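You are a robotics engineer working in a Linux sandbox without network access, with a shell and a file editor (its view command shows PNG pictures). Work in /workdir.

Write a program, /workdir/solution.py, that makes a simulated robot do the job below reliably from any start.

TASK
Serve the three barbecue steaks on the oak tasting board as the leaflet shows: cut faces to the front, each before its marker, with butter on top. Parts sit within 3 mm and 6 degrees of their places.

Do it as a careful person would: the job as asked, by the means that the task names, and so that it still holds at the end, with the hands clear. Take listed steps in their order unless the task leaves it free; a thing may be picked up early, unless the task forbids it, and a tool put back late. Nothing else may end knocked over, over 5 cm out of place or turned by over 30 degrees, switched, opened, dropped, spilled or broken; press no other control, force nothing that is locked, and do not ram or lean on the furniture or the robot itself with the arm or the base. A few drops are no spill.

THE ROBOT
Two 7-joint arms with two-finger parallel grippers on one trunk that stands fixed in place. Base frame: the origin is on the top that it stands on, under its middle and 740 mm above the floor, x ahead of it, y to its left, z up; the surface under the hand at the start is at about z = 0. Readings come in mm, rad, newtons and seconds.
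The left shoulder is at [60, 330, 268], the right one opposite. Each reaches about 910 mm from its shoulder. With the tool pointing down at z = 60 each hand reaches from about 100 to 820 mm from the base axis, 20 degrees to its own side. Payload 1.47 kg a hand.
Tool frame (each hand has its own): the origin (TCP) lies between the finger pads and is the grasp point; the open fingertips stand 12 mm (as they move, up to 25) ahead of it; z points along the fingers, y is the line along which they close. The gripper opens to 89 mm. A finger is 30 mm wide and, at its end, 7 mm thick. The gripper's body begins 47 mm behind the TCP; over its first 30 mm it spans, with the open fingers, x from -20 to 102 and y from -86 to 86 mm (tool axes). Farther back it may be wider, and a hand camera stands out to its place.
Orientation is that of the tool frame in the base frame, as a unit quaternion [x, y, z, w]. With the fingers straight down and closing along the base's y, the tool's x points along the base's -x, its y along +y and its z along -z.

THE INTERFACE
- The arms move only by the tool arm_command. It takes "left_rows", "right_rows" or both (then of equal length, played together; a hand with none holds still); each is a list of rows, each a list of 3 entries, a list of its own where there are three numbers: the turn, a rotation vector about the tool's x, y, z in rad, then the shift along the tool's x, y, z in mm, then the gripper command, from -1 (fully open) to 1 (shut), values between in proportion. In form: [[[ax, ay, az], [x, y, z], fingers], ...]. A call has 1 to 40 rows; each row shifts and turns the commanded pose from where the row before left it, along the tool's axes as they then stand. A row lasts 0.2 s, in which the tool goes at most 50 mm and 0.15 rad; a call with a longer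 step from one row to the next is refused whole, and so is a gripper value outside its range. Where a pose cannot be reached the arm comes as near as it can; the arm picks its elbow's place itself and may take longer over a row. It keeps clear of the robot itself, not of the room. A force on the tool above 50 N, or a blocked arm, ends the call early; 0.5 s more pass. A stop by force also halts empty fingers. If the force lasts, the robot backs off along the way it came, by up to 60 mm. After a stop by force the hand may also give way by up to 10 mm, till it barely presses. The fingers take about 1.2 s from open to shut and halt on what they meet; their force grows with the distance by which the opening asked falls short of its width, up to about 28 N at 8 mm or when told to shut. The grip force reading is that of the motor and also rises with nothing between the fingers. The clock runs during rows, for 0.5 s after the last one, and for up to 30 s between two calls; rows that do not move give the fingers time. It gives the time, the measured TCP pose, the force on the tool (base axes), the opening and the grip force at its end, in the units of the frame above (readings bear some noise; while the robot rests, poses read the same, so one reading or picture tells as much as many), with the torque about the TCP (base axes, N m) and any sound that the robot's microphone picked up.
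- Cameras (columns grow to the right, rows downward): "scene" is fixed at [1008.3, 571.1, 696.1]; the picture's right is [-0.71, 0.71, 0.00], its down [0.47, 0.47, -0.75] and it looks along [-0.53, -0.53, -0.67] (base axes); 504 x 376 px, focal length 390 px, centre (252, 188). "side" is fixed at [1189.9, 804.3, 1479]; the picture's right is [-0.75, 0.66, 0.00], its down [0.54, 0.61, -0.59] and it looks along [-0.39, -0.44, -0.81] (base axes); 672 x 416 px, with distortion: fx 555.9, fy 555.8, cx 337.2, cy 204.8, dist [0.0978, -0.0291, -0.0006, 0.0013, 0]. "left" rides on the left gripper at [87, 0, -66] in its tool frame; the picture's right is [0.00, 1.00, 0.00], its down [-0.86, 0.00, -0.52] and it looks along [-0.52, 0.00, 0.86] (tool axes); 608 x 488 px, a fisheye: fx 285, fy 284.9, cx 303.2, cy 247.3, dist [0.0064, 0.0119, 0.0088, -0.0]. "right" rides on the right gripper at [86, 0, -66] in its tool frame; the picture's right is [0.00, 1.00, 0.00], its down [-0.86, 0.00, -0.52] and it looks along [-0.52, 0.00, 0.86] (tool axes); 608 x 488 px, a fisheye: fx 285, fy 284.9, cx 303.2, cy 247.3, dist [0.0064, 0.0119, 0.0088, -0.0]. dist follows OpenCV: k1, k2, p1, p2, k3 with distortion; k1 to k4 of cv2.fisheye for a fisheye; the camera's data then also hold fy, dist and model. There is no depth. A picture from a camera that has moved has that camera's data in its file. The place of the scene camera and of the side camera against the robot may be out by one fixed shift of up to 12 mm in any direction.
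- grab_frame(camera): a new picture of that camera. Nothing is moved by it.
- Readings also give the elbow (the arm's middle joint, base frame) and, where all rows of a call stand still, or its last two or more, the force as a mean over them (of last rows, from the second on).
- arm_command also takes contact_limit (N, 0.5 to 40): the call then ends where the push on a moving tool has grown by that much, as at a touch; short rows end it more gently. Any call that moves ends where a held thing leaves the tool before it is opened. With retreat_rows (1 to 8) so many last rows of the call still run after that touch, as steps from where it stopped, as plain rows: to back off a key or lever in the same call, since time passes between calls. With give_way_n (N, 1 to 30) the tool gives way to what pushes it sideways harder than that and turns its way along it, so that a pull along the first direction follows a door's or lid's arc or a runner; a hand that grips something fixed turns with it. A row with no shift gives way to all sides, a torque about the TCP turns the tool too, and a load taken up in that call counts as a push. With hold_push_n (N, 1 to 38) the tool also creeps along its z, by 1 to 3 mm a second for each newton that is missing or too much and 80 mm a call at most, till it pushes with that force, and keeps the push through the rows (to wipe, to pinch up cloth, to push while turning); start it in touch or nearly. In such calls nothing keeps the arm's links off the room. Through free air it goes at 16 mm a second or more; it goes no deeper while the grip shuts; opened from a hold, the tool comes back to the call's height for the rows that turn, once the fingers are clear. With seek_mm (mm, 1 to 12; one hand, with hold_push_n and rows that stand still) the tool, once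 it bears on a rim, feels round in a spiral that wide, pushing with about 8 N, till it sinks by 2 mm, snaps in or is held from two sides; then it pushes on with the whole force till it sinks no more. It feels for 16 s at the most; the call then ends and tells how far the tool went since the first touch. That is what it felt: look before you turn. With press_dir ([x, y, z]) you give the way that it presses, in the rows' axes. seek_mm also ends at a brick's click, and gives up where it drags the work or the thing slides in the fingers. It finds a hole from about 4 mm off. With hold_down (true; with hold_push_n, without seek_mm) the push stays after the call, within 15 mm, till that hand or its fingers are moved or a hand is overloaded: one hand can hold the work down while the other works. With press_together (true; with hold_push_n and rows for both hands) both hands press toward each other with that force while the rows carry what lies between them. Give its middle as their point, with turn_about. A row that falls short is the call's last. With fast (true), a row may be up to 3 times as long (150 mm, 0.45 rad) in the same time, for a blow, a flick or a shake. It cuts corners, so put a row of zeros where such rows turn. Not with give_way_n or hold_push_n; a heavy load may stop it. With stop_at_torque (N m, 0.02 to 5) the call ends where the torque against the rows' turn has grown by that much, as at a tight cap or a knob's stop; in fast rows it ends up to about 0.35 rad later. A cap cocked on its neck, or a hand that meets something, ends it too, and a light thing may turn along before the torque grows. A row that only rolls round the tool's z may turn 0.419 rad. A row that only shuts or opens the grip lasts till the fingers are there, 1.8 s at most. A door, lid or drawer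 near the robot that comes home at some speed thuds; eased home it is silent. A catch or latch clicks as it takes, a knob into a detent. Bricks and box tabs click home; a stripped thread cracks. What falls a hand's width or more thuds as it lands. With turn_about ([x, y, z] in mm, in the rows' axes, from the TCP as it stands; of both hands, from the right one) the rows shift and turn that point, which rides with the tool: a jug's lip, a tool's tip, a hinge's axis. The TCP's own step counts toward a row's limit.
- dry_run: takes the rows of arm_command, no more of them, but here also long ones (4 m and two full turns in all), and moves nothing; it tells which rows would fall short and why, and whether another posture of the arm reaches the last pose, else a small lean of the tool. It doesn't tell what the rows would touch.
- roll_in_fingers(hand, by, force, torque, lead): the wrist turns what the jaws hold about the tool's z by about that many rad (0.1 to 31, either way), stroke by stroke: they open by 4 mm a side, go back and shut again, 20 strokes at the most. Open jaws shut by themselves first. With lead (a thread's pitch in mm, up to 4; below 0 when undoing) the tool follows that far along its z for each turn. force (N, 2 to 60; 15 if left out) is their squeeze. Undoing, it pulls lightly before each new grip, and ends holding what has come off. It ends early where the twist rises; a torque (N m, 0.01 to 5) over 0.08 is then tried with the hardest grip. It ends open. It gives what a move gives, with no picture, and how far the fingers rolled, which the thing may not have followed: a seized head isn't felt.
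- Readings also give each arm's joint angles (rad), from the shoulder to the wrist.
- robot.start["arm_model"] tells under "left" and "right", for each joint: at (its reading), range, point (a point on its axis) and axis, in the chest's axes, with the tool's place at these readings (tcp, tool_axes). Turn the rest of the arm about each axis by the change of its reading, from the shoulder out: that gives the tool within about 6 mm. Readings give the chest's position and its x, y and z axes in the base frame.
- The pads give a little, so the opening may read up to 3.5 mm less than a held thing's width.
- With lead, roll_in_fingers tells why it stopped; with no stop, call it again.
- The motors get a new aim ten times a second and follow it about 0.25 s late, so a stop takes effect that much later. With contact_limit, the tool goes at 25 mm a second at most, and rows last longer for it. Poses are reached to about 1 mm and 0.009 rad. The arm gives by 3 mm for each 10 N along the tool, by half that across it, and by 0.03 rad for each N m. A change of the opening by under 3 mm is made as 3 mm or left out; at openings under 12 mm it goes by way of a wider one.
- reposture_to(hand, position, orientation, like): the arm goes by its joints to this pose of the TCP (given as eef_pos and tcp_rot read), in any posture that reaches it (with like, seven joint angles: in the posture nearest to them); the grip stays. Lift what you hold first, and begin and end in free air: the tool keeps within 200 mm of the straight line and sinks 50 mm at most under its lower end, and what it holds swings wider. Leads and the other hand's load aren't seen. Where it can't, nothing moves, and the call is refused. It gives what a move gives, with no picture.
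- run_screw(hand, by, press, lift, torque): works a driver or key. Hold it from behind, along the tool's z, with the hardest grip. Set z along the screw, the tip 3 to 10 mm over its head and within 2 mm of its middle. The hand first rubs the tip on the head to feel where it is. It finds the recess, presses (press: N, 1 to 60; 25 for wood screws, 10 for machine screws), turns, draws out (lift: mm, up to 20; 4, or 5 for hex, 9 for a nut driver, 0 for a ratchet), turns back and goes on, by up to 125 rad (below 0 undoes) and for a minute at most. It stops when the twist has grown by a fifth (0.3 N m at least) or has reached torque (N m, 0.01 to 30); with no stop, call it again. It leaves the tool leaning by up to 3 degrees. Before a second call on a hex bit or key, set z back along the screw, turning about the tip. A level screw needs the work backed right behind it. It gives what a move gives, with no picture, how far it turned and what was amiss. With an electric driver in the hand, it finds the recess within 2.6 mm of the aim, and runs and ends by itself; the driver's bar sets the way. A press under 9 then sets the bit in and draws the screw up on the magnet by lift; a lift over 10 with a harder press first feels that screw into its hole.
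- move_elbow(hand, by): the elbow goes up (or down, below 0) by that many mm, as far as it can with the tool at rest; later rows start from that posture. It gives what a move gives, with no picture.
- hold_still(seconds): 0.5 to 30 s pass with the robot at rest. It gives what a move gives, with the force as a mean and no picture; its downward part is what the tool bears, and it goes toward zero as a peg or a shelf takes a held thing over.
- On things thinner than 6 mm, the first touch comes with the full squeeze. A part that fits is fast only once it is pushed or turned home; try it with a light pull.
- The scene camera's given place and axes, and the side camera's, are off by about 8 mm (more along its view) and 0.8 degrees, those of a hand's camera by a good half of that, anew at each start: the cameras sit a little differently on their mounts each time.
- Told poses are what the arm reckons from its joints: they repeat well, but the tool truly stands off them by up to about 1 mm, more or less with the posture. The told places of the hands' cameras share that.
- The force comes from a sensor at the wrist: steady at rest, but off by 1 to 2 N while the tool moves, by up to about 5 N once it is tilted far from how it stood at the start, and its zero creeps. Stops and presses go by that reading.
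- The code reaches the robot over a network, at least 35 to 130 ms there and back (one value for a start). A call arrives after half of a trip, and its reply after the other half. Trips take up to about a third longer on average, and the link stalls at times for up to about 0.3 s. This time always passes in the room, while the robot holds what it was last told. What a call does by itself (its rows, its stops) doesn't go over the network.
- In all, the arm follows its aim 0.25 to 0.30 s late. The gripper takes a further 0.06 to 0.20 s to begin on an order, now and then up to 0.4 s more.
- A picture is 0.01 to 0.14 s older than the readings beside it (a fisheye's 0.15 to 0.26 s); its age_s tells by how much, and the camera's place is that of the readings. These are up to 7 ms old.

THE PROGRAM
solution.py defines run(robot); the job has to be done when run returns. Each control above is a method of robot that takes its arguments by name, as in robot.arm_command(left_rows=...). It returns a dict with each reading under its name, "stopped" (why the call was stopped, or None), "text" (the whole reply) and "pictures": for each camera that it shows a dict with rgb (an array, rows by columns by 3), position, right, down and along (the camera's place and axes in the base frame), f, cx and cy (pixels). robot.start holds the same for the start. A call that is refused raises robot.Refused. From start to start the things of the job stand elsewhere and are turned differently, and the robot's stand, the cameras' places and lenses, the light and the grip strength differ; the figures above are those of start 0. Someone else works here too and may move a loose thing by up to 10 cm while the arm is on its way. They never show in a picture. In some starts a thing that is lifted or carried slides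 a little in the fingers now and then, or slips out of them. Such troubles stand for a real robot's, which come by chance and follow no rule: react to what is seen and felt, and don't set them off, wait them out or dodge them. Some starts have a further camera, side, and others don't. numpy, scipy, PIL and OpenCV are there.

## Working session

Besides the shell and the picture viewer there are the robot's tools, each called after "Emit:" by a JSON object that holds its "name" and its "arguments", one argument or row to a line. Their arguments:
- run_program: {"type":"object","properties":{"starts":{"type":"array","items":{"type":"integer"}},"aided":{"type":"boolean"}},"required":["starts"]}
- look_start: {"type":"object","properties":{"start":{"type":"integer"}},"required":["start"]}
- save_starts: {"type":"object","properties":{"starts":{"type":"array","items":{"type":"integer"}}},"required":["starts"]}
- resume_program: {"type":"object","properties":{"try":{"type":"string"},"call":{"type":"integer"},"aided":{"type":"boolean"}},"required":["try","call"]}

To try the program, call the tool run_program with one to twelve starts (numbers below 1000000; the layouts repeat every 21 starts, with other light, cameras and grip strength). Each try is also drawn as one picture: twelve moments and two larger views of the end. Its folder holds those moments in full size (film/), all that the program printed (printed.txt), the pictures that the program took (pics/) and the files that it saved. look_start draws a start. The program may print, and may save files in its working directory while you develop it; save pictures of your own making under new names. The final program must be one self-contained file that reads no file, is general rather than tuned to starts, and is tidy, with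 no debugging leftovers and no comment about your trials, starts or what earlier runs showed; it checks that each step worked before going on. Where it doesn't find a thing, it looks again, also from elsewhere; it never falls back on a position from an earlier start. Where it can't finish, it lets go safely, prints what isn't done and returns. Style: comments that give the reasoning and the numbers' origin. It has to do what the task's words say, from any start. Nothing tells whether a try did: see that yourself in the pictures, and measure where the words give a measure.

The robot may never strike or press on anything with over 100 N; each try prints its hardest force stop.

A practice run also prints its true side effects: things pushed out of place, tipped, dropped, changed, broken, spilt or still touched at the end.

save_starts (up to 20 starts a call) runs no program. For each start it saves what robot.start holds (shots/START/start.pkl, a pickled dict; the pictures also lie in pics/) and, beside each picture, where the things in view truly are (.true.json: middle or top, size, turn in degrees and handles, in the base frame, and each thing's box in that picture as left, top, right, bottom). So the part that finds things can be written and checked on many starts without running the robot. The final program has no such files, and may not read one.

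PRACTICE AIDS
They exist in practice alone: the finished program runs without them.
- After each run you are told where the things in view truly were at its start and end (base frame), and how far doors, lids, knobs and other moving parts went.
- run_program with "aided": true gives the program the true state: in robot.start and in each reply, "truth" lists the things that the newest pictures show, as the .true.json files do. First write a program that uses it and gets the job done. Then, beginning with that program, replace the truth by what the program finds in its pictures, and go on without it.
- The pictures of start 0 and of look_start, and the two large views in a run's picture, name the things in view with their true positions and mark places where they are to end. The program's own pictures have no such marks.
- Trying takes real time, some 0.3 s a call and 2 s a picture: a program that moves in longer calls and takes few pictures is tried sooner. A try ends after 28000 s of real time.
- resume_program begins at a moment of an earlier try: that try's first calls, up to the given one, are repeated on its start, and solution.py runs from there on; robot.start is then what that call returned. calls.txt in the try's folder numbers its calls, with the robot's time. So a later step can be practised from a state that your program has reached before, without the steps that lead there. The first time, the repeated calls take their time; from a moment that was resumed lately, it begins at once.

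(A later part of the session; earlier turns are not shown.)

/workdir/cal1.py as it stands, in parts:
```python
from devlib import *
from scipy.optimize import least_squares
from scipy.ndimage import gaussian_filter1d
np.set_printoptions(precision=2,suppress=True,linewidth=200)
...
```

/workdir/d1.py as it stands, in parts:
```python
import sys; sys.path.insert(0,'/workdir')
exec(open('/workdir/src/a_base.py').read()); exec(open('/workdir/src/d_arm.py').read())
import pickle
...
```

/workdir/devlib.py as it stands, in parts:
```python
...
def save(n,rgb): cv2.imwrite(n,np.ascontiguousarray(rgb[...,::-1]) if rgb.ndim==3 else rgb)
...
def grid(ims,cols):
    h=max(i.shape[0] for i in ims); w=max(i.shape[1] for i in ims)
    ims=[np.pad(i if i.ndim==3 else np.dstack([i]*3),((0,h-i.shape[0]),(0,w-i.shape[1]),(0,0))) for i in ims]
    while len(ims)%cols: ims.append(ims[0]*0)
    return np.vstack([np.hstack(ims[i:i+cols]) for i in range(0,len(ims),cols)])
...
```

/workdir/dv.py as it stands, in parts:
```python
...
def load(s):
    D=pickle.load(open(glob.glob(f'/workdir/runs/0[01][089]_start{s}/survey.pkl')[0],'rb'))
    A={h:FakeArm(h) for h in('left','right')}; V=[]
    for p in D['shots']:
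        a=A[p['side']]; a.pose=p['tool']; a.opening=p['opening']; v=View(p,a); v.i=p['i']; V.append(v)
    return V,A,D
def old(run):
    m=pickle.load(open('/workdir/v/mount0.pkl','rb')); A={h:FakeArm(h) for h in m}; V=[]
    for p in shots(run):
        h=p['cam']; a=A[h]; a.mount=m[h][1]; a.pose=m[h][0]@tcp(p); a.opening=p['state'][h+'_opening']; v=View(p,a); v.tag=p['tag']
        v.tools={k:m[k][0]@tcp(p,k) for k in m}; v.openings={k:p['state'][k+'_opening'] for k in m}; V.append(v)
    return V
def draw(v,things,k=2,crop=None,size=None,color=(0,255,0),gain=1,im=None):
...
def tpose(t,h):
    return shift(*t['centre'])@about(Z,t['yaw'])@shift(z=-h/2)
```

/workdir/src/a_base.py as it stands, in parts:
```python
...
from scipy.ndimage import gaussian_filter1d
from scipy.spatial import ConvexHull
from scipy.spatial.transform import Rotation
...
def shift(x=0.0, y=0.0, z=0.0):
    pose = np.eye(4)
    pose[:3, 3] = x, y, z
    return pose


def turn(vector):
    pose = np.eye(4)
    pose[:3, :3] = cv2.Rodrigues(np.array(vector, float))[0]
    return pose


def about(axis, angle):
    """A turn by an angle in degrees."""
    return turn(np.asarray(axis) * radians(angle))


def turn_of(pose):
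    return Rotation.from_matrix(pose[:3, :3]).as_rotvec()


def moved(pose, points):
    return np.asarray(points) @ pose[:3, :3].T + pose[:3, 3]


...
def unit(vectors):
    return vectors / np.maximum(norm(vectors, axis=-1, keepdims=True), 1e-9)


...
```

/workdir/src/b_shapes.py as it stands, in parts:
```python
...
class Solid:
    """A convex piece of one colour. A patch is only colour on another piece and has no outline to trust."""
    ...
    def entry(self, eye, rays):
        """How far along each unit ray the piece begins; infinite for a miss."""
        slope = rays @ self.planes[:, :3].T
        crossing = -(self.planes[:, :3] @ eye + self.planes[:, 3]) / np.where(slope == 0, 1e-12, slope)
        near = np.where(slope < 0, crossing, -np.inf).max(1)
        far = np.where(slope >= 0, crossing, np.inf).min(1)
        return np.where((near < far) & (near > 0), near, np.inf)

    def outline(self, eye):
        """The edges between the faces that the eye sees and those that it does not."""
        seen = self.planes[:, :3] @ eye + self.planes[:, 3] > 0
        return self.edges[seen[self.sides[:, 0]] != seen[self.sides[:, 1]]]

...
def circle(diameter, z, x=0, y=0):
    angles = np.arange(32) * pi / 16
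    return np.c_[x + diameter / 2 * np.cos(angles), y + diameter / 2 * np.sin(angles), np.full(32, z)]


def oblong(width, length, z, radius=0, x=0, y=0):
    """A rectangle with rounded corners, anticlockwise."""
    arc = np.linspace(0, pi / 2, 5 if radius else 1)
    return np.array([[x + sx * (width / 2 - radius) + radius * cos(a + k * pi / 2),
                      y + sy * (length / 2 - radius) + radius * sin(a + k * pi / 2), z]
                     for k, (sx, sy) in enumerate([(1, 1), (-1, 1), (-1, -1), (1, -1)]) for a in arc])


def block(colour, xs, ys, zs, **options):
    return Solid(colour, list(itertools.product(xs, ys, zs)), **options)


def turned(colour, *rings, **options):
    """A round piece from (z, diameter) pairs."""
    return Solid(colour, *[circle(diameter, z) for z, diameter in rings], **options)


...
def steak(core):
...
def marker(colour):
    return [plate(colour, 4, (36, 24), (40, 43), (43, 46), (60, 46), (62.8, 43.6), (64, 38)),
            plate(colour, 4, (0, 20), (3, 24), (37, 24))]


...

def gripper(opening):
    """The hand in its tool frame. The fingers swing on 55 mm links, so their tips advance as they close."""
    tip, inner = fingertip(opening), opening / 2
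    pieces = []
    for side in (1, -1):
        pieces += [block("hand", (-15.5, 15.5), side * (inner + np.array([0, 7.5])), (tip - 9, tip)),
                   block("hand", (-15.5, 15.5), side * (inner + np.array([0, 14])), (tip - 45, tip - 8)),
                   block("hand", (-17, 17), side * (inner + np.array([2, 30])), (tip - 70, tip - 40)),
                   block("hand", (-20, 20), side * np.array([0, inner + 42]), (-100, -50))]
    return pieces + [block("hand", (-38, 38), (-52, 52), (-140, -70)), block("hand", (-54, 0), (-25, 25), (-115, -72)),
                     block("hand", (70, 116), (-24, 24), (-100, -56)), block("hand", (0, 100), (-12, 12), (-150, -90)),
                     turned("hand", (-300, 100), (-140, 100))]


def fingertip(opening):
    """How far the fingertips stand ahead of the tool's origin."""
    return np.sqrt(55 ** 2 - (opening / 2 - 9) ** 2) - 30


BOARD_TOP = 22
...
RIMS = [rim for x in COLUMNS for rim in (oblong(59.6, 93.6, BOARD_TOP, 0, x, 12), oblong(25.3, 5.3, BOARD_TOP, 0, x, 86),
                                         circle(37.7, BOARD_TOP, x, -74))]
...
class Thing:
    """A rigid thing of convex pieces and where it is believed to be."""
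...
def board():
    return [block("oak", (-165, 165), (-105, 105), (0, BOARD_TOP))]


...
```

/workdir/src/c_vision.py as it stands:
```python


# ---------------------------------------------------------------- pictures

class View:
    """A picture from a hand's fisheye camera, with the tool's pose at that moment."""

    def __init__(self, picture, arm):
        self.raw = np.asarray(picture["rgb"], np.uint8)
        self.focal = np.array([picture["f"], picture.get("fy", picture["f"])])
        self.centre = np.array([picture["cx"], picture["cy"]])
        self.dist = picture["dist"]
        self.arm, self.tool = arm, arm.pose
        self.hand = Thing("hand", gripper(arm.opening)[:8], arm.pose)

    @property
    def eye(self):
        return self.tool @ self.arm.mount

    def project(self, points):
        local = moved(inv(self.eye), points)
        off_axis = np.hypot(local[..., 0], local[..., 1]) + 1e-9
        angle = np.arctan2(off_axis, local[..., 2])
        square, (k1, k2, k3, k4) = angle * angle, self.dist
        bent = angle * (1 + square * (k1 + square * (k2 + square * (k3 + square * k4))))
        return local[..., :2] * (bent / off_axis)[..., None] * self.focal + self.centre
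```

View /workdir/v/c2_grip.png

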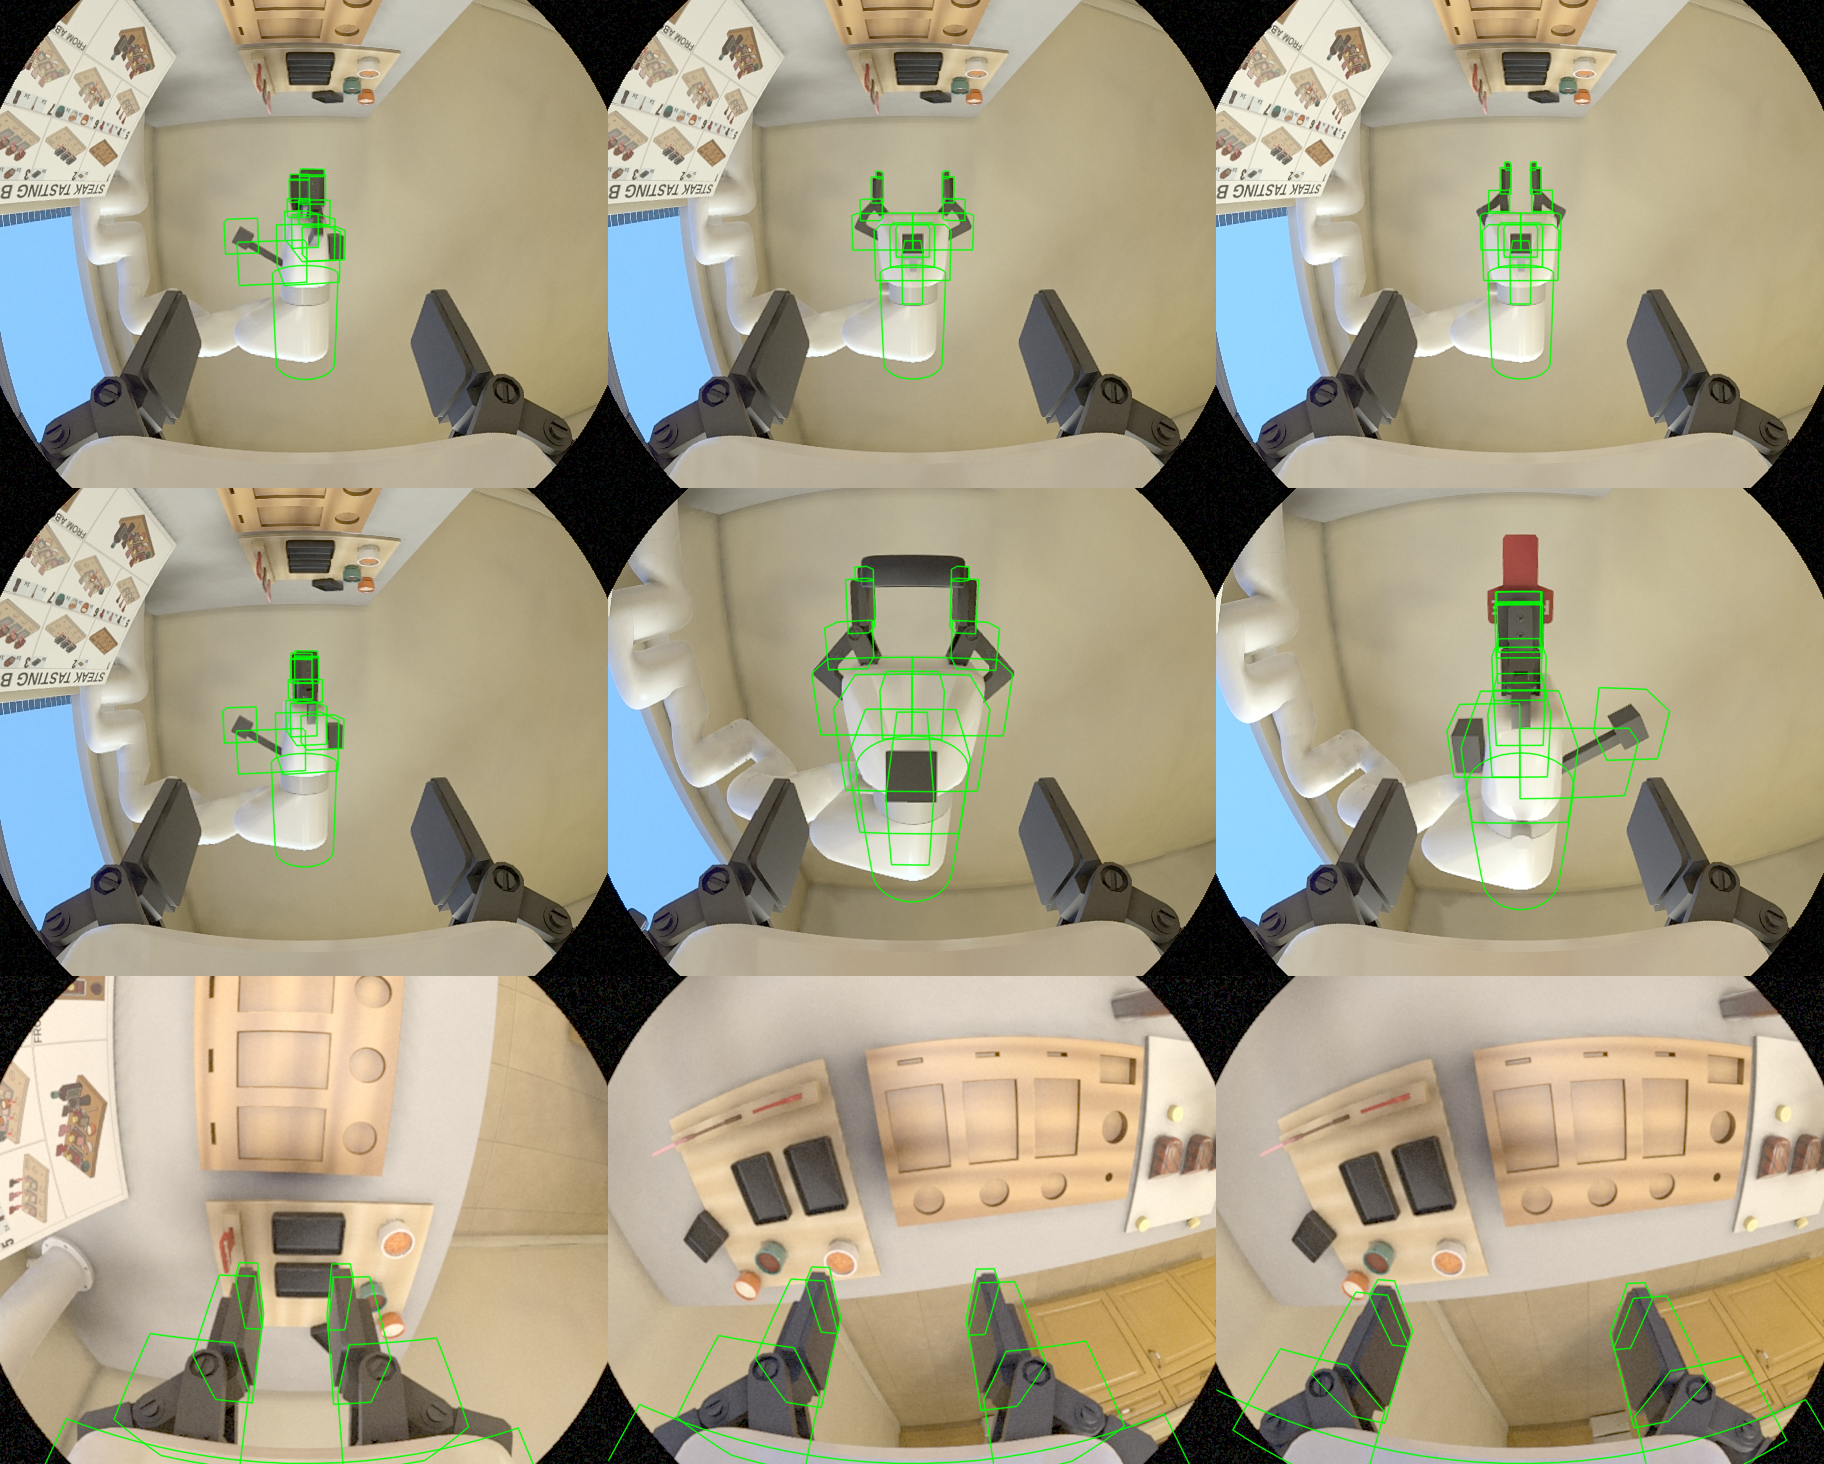

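```bash
cd /workdir && python3 - <<'EOF'
s=open('src/b_shapes.py').read()
a=s.index('def gripper'); b=s.index('def fingertip')
s=s[:a]+'''def gripper(opening):
    """The hand in its tool frame: pads first, then links and body, last what its own camera never sees."""
    tip, inner = fingertip(opening), opening / 2
    pads, links = [], []
    for side in (1, -1):
        pads += [block("hand", (-15.5, 15.5), (side * inner, side * (inner + 7.5)), (tip - 9, tip)),
                 block("hand", (-15.5, 15.5), (side * inner, side * (inner + 14)), (tip - 46, tip - 8))]
        corners = [(inner, tip - 40), (inner + 18, tip - 38), (inner + 44, tip - 66), (inner + 44, tip - 80),
                   (40, -100), (0, -60), (inner, tip - 52)]
        links.append(Solid("hand", [(x, side * y, z) for x in (-17, 17) for y, z in corners]))
    body = Solid("hand", oblong(42, 104, -48), oblong(76, 104, -85), oblong(76, 90, -140))
    stalk = Solid("hand", oblong(30, 24, -85, x=85), oblong(30, 24, -145, x=25))
    return pads + links + [body, stalk, block("hand", (73, 113), (-20, 20), (-96, -56)),
                           block("hand", (-54, 0), (-25, 25), (-115, -72)), turned("hand", (-300, 100), (-140, 100))]


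'''+s[b:]
open('src/b_shapes.py','w').write(s)
s=open('src/c_vision.py').read().replace('[:8]','[:7]')
s=s.replace('''        self.arm, self.tool''','''        self.rgb = self.raw.astype(np.float32)
        self.arm, self.tool''')
s+='''
    def inside(self, pixels):
        """Which pixels lie in the picture and within the lens's circle."""
        size = np.array(self.raw.shape[1::-1])
        return ((pixels > 5) & (pixels < size - 6)).all(-1) & (norm(pixels - self.centre, axis=-1) < 1.05 * self.focal[0])


def first_hits(eye, points, things):
    """For the ray through each point: the first thing that it meets and the colour there."""
    rays = unit(points - eye)
    nearest, who, colour = np.full(len(rays), np.inf), np.full(len(rays), None), np.full(len(rays), "table", object)

    def passing(centre, radius, among):
        along = rays[among] @ (centre - eye)
        return among[(norm(centre - eye) ** 2 - along ** 2 < radius ** 2) & (along > -radius)]

    for thing in things:
        near = passing(thing.centre, thing.radius, np.arange(len(rays)))
        for solid in thing.solids if len(near) else ():
            close = passing(moved(thing.pose, solid.middle), solid.radius, near)
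            if len(close):
                distance = solid.entry((eye - thing.pose[:3, 3]) @ thing.pose[:3, :3], rays[close] @ thing.pose[:3, :3])
                first = distance < nearest[close]
                nearest[close[first]], who[close[first]], colour[close[first]] = distance[first], thing, solid.colour
    return who, colour


class Edges:
    """Points about 3 pixels apart on the edges that a thing should show in a view."""

    def __init__(self, thing, view, others):
        self.view, eye = view, view.eye[:3, 3]
        local_eye = moved(inv(thing.pose), eye)
        if thing.rims:
            # Of a board, only the edges of its top face: those at its foot are blurred by shadows.
            loops = [oblong(*np.ptp(thing.corners, axis=0)[:2], BOARD_TOP)] + [rim[::-1] for rim in thing.rims]
            lines = np.vstack([np.stack([loop, np.roll(loop, -1, 0)], 1) for loop in loops])
            outward = np.cross(lines[:, 1] - lines[:, 0], Z)
        else:
            pieces = [(solid.outline(local_eye), solid.middle) for solid in thing.solids if not solid.patch]
            lines = np.vstack([edges for edges, _ in pieces])
            outward = np.vstack([edges[:, 0] - middle for edges, middle in pieces])
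        across = np.cross(lines[:, 1] - lines[:, 0], lines[:, 0] - local_eye)
        lengths = norm(across, axis=1) / norm(lines.mean(1) - local_eye, axis=1) ** 2 * view.focal[0]
        ends = np.cumsum(np.r_[0, lengths])
        stations = np.arange(1.5, ends[-1], max(3, ends[-1] / 500))
        line = np.searchsorted(ends, stations) - 1
        share = ((stations - ends[line]) / lengths[line])[:, None]
        points = moved(thing.pose, lines[line, 0] * (1 - share) + lines[line, 1] * share)
        normals = unit(across * np.sign((across * outward).sum(1))[:, None])[line] @ thing.pose[:3, :3].T
        pixels = view.project(points)
        steps = view.project(points + normals) - pixels
        scale = norm(steps, axis=1)  # pixels for each mm
        scene = [thing, view.hand] + [other for other in others if other is not thing]
        margin = normals * (1.5 / scale)[:, None]
        who, colour = first_hits(eye, np.vstack([points - margin, points + margin]), scene)
        (owner, behind), (inner, outer) = np.split(who, 2), np.split(colour, 2)
        keep = view.inside(pixels) & (owner == thing) & (outer != "hand")
        if thing.rims:
            keep &= (behind == thing) | (behind == None)  # noqa: E711 (compares element by element)
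        else:
            keep &= inner != outer
        self.points, self.normals, self.pixels, self.scale = points[keep], normals[keep], pixels[keep], scale[keep]
        self.directions, self.inner, self.outer = unit(steps[keep]), inner[keep], outer[keep]
        self.pocket = (behind == thing)[keep] & bool(thing.rims)

    def search(self, reach):
        """Looks across each edge for the picture's own; sets where it is (mm outward) and how clear."""
        offsets = np.arange(-reach - 2, reach + 2.1, 0.5)
        along = self.directions[:, None, ::-1] * [1, -1]
        line = self.pixels[:, None] + offsets[:, None] * self.directions[:, None]
        profile = np.mean([cv2.remap(self.view.rgb, np.float32(line + side * along), None, cv2.INTER_CUBIC)
                           for side in (-1, 0, 1)], axis=0)
        slope = gaussian_filter1d(profile, 1.2, axis=1, order=1) * 2
        # A pocket is darker than the top beside it.
        strength = np.where(self.pocket[:, None], -slope.sum(2) / 1.73, norm(slope, axis=2))
        peak = (strength >= np.roll(strength, 1, 1)) & (strength > np.roll(strength, -1, 1)) & (abs(offsets) <= reach)
        merit = peak * strength * np.exp(-0.5 * (offsets / reach) ** 2)
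        best, rows = merit[:, 1:-1].argmax(1) + 1, np.arange(len(merit))
        a, b, c = (strength[rows, best + k] for k in (-1, 0, 1))
        self.found = (offsets[best] + 0.25 * np.clip((a - c) / np.minimum(a - 2 * b + c, -1e-6), -2, 2)) / self.scale
        self.weight = np.clip((b * peak[rows, best] - 3) / 10, 0, 1)


def fit(thing, views, others, slack, reaches=(6, 4, 2.5, 2), frame=None):
    """Moves a thing till its edges lie on those in the views; gives the share of them that do.

    slack is how far its pose may be out, along (mm) and about (degrees) the axes of frame.
    """
    frame = shift(*thing.centre) if frame is None else frame
    start, change = thing.pose, np.zeros(6)
    stiffness = np.diag(1 / np.r_[slack[:3], np.radians(slack[3:])] ** 2)
    share = 0
    for reach in reaches:
        edges = [e for e in (Edges(thing, view, others) for view in views) if len(e.points)]
        if not edges:
            return 0
        for e in edges:
            e.search(reach)
        points, normals, scale, found, weight = (np.concatenate([getattr(e, name) for e in edges])
                                                 for name in ("points", "normals", "scale", "found", "weight"))
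        normals = normals @ frame[:3, :3]
        arms = moved(inv(frame), points) - change[:3]
        slopes = np.c_[normals, np.cross(arms, normals)] * scale[:, None]
        step = np.zeros(6)
        for width in (reach, reach / 2, reach / 4, reach / 4):
            miss = found * scale - slopes @ step
            trust = weight / (1 + (miss / width) ** 2)
            step = np.linalg.solve(slopes.T * trust @ slopes + stiffness,
                                   slopes.T * trust @ (found * scale) - stiffness @ change)
        change = np.r_[change[:3] + step[:3], turn_of(turn(step[3:]) @ turn(change[3:]))]
        thing.pose = frame @ shift(*change[:3]) @ turn(change[3:]) @ inv(frame) @ start
        share = np.mean(weight * np.exp(-miss ** 2))
    return share


def calibrate(arm, views, board):
    """Finds how a hand's camera sits from views of the board at several turns of the wrist."""
    seen = []
    for view in views:
        copy = Thing("board", board.solids, board.pose, RIMS)
        share = fit(copy, [view], [], (8, 8, 6, 1, 1, 1), (12, 9, 6, 4, 3, 2, 2))
        seen.append((view.tool, inv(view.eye) @ copy.pose, share))

    def misses(x):
        mount, pose = MOUNT @ shift(*x[:3]) @ turn(x[3:6]), board.pose @ shift(*x[6:9]) @ turn(x[9:])
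        errors = [inv(pose) @ tool @ mount @ relative for tool, relative, _ in seen]
        # The joints place the tool within 0.4 mm; the board lies flat on the top, which is at z = 0.
        return np.concatenate([np.r_[e[:3, 3] / [0.4, 0.4, 0.4], turn_of(e) / 0.004] for e in errors]
                              + [[pose[2, 3] / 0.5], pose[2, :2] / 0.004, x[:3] / 10, x[3:6] / 0.02])

    result = least_squares(misses, np.zeros(12), x_scale="jac")
    x = result.x
    arm.mount = MOUNT @ shift(*x[:3]) @ turn(x[3:6])
    board.pose = board.pose @ shift(*x[6:9]) @ turn(x[9:])
    return [s[2] for s in seen], result.fun
'''
open('src/c_vision.py','w').write(s)
s=open('src/a_base.py').read().replace('from scipy.spatial import','from scipy.optimize import least_squares\nfrom scipy.spatial import')
open('src/a_base.py','w').write(s)
EOF
cat > t1.py <<'EOF'
exec(open('/workdir/dv.py').read())
out={}
for s in range(21):
    V,A,D=load(s); t=[t for t in D['truth'] if 'board' in t['name']][0]; out[s]={}
    for h,a in A.items():
        B=Thing('board',board(),tpose(t,22),RIMS); t0=time.time()
        sh,r=calibrate(a,[v for v in V if v.arm is a and v.i>=4],B); e=inv(tpose(t,22))@B.pose
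        out[s][h]=a.mount; out[s][h+'B']=B.pose; d=inv(MOUNT)@a.mount
        print(s,h[0],np.array(sh),'m',a.mount[:3,3].round(1),np.degrees(turn_of(d)).round(1),'b',e[:3,3].round(1),np.degrees(turn_of(e)).round(2),'rms',np.sqrt((r[:-9].reshape(-1,6)**2).mean(0)).round(1))
print(time.time()-t0)
pickle.dump(out,open('v/mounts.pkl','wb'))
EOF
python3 t1.py
```

```text
0 l [0.88 0.9  0.89 0.88] m [ 78.7  -0.8 -65.2] [ 0.   0.2 -0.2] b [-0.8 -1.  -0.1] [-0.09  0.2   0.51] rms [0.5 0.4 0.5 0.2 0.4 0.1]
0 r [0.87 0.89 0.87 0.9 ] m [ 87.    3.1 -63.7] [ 0.4  0.2 -0.2] b [-0.4 -0.6 -0. ] [-0.06  0.09 -0.12] rms [0.5 0.6 0.4 0.3 0.4 0.1]
1 l [0.91 0.9  0.87 0.88] m [ 87.4  -3.3 -72.3] [ 0.  -0.4  0.2] b [ 0.2  0.7 -0.2] [ 0.    0.02 -0.4 ] rms [0.6 0.1 0.3 0.1 0.1 0.3]
1 r [0.89 0.89 0.88 0.88] m [ 82.4  -0.9 -66.6] [-0.1 -0.2 -0. ] b [-0.2  0.5 -0.1] [-0.04  0.14 -0.66] rms [0.4 0.3 0.4 0.4 0.6 0.2]
2 l [0.89 0.89 0.89 0.91] m [ 83.8   4.8 -62.1] [-0.2  0.4  0.2] b [ 1.  -0.3 -0.1] [-0.09  0.04  0.55] rms [0.4 0.4 0.3 0.3 0.3 0.2]
2 r [0.89 0.91 0.89 0.92] m [ 88.3  -0.7 -69.5] [-0.2 -0.2  0.3] b [ 0.6  0.3 -0.1] [-0.09  0.06  0.17] rms [0.5 0.5 0.5 0.4 0.4 0.2]
3 l [0.87 0.89 0.88 0.9 ] m [ 88.8  -2.9 -68.4] [-0.1  0.4 -0.4] b [-0.7  0.6 -0.1] [-0.02  0.13  0.38] rms [0.3 0.3 0.2 0.4 0.4 0.2]
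3 r [0.89 0.91 0.89 0.91] m [ 89.    4.5 -71.9] [-0.2 -0.1  0.3] b [-0.3  0.4  0. ] [-0.07  0.05  0.06] rms [0.2 0.2 0.4 0.2 0.2 0.3]
4 l [0.87 0.89 0.89 0.89] m [ 91.5   2.6 -64.7] [ 0.3  0.4 -0.2] b [-0.6 -0.1 -0. ] [-0.01  0.14 -0.49] rms [0.4 0.4 0.4 0.4 0.4 0.2]
4 r [0.87 0.87 0.84 0.88] m [ 81.4   1.4 -69.3] [-0.4 -0.3  0.2] b [-0.5 -0.1 -0.1] [-0.09  0.13 -0.39] rms [0.3 0.3 0.4 0.3 0.3 0.1]
5 l [0.86 0.89 0.89] m [ 84.5  -3.1 -68.8] [ 0.2 -0.2 -0.2] b [ 1.3 -0.2  0. ] [-0.01  0.04  0.22] rms [0.3 0.5 0.2 0.1 0.2 0.4]
5 r [0.88 0.89 0.89 0.91] m [ 85.1  -5.5 -61.2] [-0.2 -0.1  0.3] b [ 0.8 -0.8 -0.1] [-0.05  0.03 -0.37] rms [0.5 0.5 0.4 0.2 0.2 0.2]
6 l [0.84 0.85 0.84 0.87] m [ 89.2  -2.9 -70.1] [-0.1 -0.4 -0.2] b [ 0.4  0.6 -0.1] [-0.01  0.12  0.54] rms [0.3 0.3 0.3 0.4 0.4 0.2]
6 r [0.87 0.89 0.88 0.91] m [ 78.4  -3.3 -63.2] [-0.  -0.5  0.2] b [-0.   0.7  0.1] [-0.06  0.11  0.7 ] rms [0.4 0.6 0.4 0.4 0.2 0.2]
7 l [0.9  0.89 0.9  0.87] m [ 90.5   3.2 -66.4] [ 0.  -0.4  0.1] b [ 0.5  0.2 -0.1] [-0.01  0.02 -0.67] rms [0.3 0.3 0.4 0.3 0.2 0.1]
7 r [0.88 0.87 0.88 0.89] m [ 91.9  -3.3 -73. ] [-0.2  0.2  0.6] b [ 0.4  0.8 -0. ] [ 0.03  0.06 -0.92] rms [0.3 0.6 0.3 0.1 0.1 0.2]
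8 l [0.87 0.88 0.88 0.88] m [ 85.   -3.  -68.8] [ 0.   0.3 -0.2] b [-0.   0.3 -0. ] [-0.    0.11  0.18] rms [0.1 0.1 0.2 0.3 0.2 0.1]
8 r [0.86 0.88 0.84 0.89] m [ 90.7  -1.6 -74.7] [ 0.1 -0.2 -0.3] b [-1.5  0.6 -0.3] [-0.06  0.32  0.49] rms [1.1 1.4 0.8 0.4 0.5 0.2]
9 l [0.9  0.91 0.91 0.9 ] m [ 88.3   1.5 -77.8] [ 0.1  0.3 -0.1] b [-0.6  0.7 -0.3] [-0.08  0.18 -0.55] rms [0.9 0.4 0.5 0.3 0.4 0.1]
9 r [0.88 0.89 0.9  0.91] m [ 88.3   2.4 -68.3] [ 0.3 -0.2  0.3] b [-0.5 -0.5 -0.1] [-0.1   0.14 -0.65] rms [0.4 0.4 0.3 0.3 0.4 0.2]
10 l [0.87 0.9  0.89 0.89] m [ 86.4   3.2 -61.7] [-0.2  0.3 -0.2] b [0.8 0.1 0.1] [-0.02  0.05  0.44] rms [0.4 0.5 0.5 0.2 0.1 0.2]
10 r [0.88 0.9  0.88 0.89] m [ 79.3   4.  -62.5] [-0.2  0.5  0. ] b [ 0.5 -0.2 -0.1] [-0.08  0.1   0.33] rms [0.3 0.8 0.2 0.2 0.1 0.1]
11 l [0.86 0.87 0.86 0.87] m [ 86.2   1.7 -61.5] [ 0.2  0.4 -0.2] b [-1.1  0.5 -0.2] [-0.02  0.14  0.27] rms [0.7 0.3 0.3 0.2 0.3 0.2]
11 r [0.86 0.9  0.86 0.91] m [ 84.3   0.9 -65.2] [ 0.   0.1 -0.7] b [-0.2  0.   0.1] [-0.04  0.11  0.07] rms [0.2 0.4 0.3 0.3 0.2 0.4]
12 l [0.89 0.9  0.9  0.89] m [ 88.7   0.4 -73. ] [ 0.4  0.4 -0.2] b [ 0.8 -0.4 -0. ] [-0.05  0.1  -0.18] rms [0.1 0.3 0.6 0.3 0.4 0.3]
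12 r [0.86 0.9  0.89 0.92] m [ 93.8   3.8 -73.4] [-0.1 -0.1  0.1] b [ 0.9 -0.   0. ] [-0.04  0.11 -0.49] rms [0.3 0.4 0.3 0.2 0.2 0.2]
13 l [0.87 0.88 0.9  0.89] m [ 95.4   5.8 -74.6] [ 0.2  0.4 -0.1] b [-0.   0.2 -0. ] [-0.04  0.15 -0.09] rms [0.5 0.2 0.6 0.3 0.3 0.1]
13 r [0.87 0.91 0.88 0.9 ] m [ 88.3  -0.7 -72.9] [-0.2 -0.5  0. ] b [0.2 1.4 0. ] [-0.01  0.16 -0.42] rms [0.5 0.7 0.5 0.1 0.2 0.3]
14 l [0.9  0.89 0.89 0.88] m [ 78.7   4.7 -63.4] [0.  0.  0.1] b [-0.9  0.7 -0.1] [-0.07  0.22  0.43] rms [0.2 0.5 0.8 0.4 0.5 0.2]
14 r [0.86 0.9  0.85 0.92] m [ 83.4  -0.3 -65.1] [-0.3 -0.1  0.1] b [-0.4  0.1 -0.2] [-0.07  0.12  0.07] rms [0.5 0.9 0.4 0.2 0.2 0.2]
15 l [0.86 0.89 0.85 0.89] m [ 82.4  -5.7 -64.5] [ 0.3 -0.2 -0.4] b [-0.8  1.1 -0. ] [0.01 0.11 0.08] rms [0.4 0.4 0.2 0.2 0.2 0.2]
15 r [0.86 0.9  0.86 0.89] m [ 83.3   3.8 -60.6] [-0.4 -0.1  0.1] b [-0.2  0.4  0.2] [-0.08  0.07  0.05] rms [0.2 0.4 0.5 0.3 0.1 0.2]
16 l [0.87 0.89 0.89 0.89] m [ 87.7   2.4 -69.5] [-0.1 -0.1  0.4] b [ 0.2 -0.2  0.1] [-0.03  0.11  0.27] rms [0.4 0.7 0.7 0.4 0.4 0.1]
16 r [0.87 0.91 0.89 0.91] m [ 88.3  -1.5 -63.5] [-0.4 -0.5 -0.8] b [-0.5  0.3 -0.2] [-0.09  0.22  0.46] rms [0.7 0.8 0.7 0.3 0.3 0.3]
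17 l [0.86 0.87 0.88 0.86] m [ 86.9   5.  -75.2] [-0.5 -0.  -0.1] b [ 1.   0.2 -0.1] [0.   0.05 0.46] rms [0.3 0.2 0.6 0.2 0.2 0.4]
17 r [0.85 0.9  0.86 0.89] m [ 94.5   1.3 -73.3] [0.  0.1 0. ] b [ 0.4 -0.1 -0.1] [-0.07  0.06 -0.03] rms [0.3 0.3 0.4 0.3 0.2 0.3]
18 l [0.87 0.89 0.9  0.9 ] m [ 90.3   2.1 -68. ] [ 0.  -0.4 -0.4] b [0.2 1.2 0. ] [ 0.04  0.12 -0.46] rms [0.2 0.3 0.7 0.4 0.3 0.3]
18 r [0.89 0.9  0.89 0.91] m [ 84.2   2.1 -73.4] [-0.4 -0.1  0.4] b [-0.3 -1.2 -0.1] [-0.16  0.14 -0.52] rms [0.4 0.2 0.7 0.2 0.2 0.2]
19 l [0.88 0.89 0.88 0.88] m [ 83.7  -2.6 -61.9] [-0.1  0.   0.1] b [ 0.2 -0.3 -0. ] [-0.02  0.12  0.53] rms [0.5 0.3 0.4 0.2 0.3 0.2]
19 r [0.86 0.89 0.87 0.91] m [ 88.   -2.7 -70.3] [ 0.1 -0.   0.3] b [-0.2 -1.4 -0. ] [-0.12  0.07 -0.12] rms [0.4 0.7 0.5 0.3 0.3 0.2]
20 l [0.87 0.88 0.89 0.92] m [ 88.2  -0.4 -71.4] [0.1 0.2 0.2] b [-0.  -0.2 -0.1] [-0.09  0.06 -0.16] rms [0.4 0.6 0.7 0.3 0.1 0.2]
20 r [0.86 0.86 0.85 0.82] m [ 85.2   1.5 -65. ] [ 0.3 -0.  -0. ] b [-0.3 -0.8 -0.2] [ 0.    0.02 -0.39] rms [0.4 0.5 0.4 0.2 0.3 0.3]
0.18645882606506348
```

```bash
cd /workdir && cat > t2.py <<'EOF'
exec(open('/workdir/dv.py').read())
V=old('005'); W=old('006')
mk=dict(dish=dish,dip=lambda:dip('white','chili'),marker=lambda:marker('red'),steak=lambda:steak('rare'),butter=butter,bottle=bottle,mill=mill,brush=brush)
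z0=dict(dish=34.5-9,dip=45.5-9,marker=76-11,steak=46.5-9,butter=35.5-9,bottle=137,mill=108,brush=132-11)
ims=[];FIT={}
for k,(n,f) in enumerate(mk.items()):
    pre,held,a,b=W[4*k:4*k+4]; h=held.arm.side; best=None
    for yaw in (90,270):
        rel=about(Z,yaw)@about(X,180)@shift(z=-z0[n])
        t=Thing(n,f(),held.tool@rel); sh=fit(t,[held],[],(3,.5,2,.5,2,.5),frame=held.tool)
        if best is None or sh>best[0]: best=sh,inv(held.tool)@t.pose,t
    sh,rel,t=best; FIT[n]=[(held,t,[])]; ims.append(draw(held,[t],4,t,330,gain=1.8)); S=[sh]
    for v in (a,b):
        t=Thing(n,f(),v.tools[h]@rel); g=Thing('hand',gripper(v.openings[h]),v.tools[h]); S.append(fit(t,[v],[g],(2,2,2,1,1,1)))
        ims.append(draw(v,[t],5,t,330,gain=1.8)); FIT[n].append((v,t,[g]))
    print(n,np.round(S,2),rel[:3,3])
if __name__=='__main__': save('v/c2_shape1.png',grid(ims,6))
EOF
python3 t2.py
```

```text
dish [0.9  0.92 0.94] [-1.88  0.37 25.51]
dip [0.66 0.73 0.69] [-2.66  0.33 39.21]
marker [0.14 0.24 0.05] [ 0.08 -1.71 65.98]
steak [0.57 0.37 0.61] [-2.5   0.37 38.73]
butter [0.9  0.93 0.  ] [-0.33  0.25 25.31]
bottle [0.62 0.74 0.66] [ -2.72   0.66 144.74]
mill [0.6  0.58 0.57] [ -0.47  -0.15 109.06]
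brush [0.64 0.65 0.76] [ -1.04  -0.08 122.43]
```

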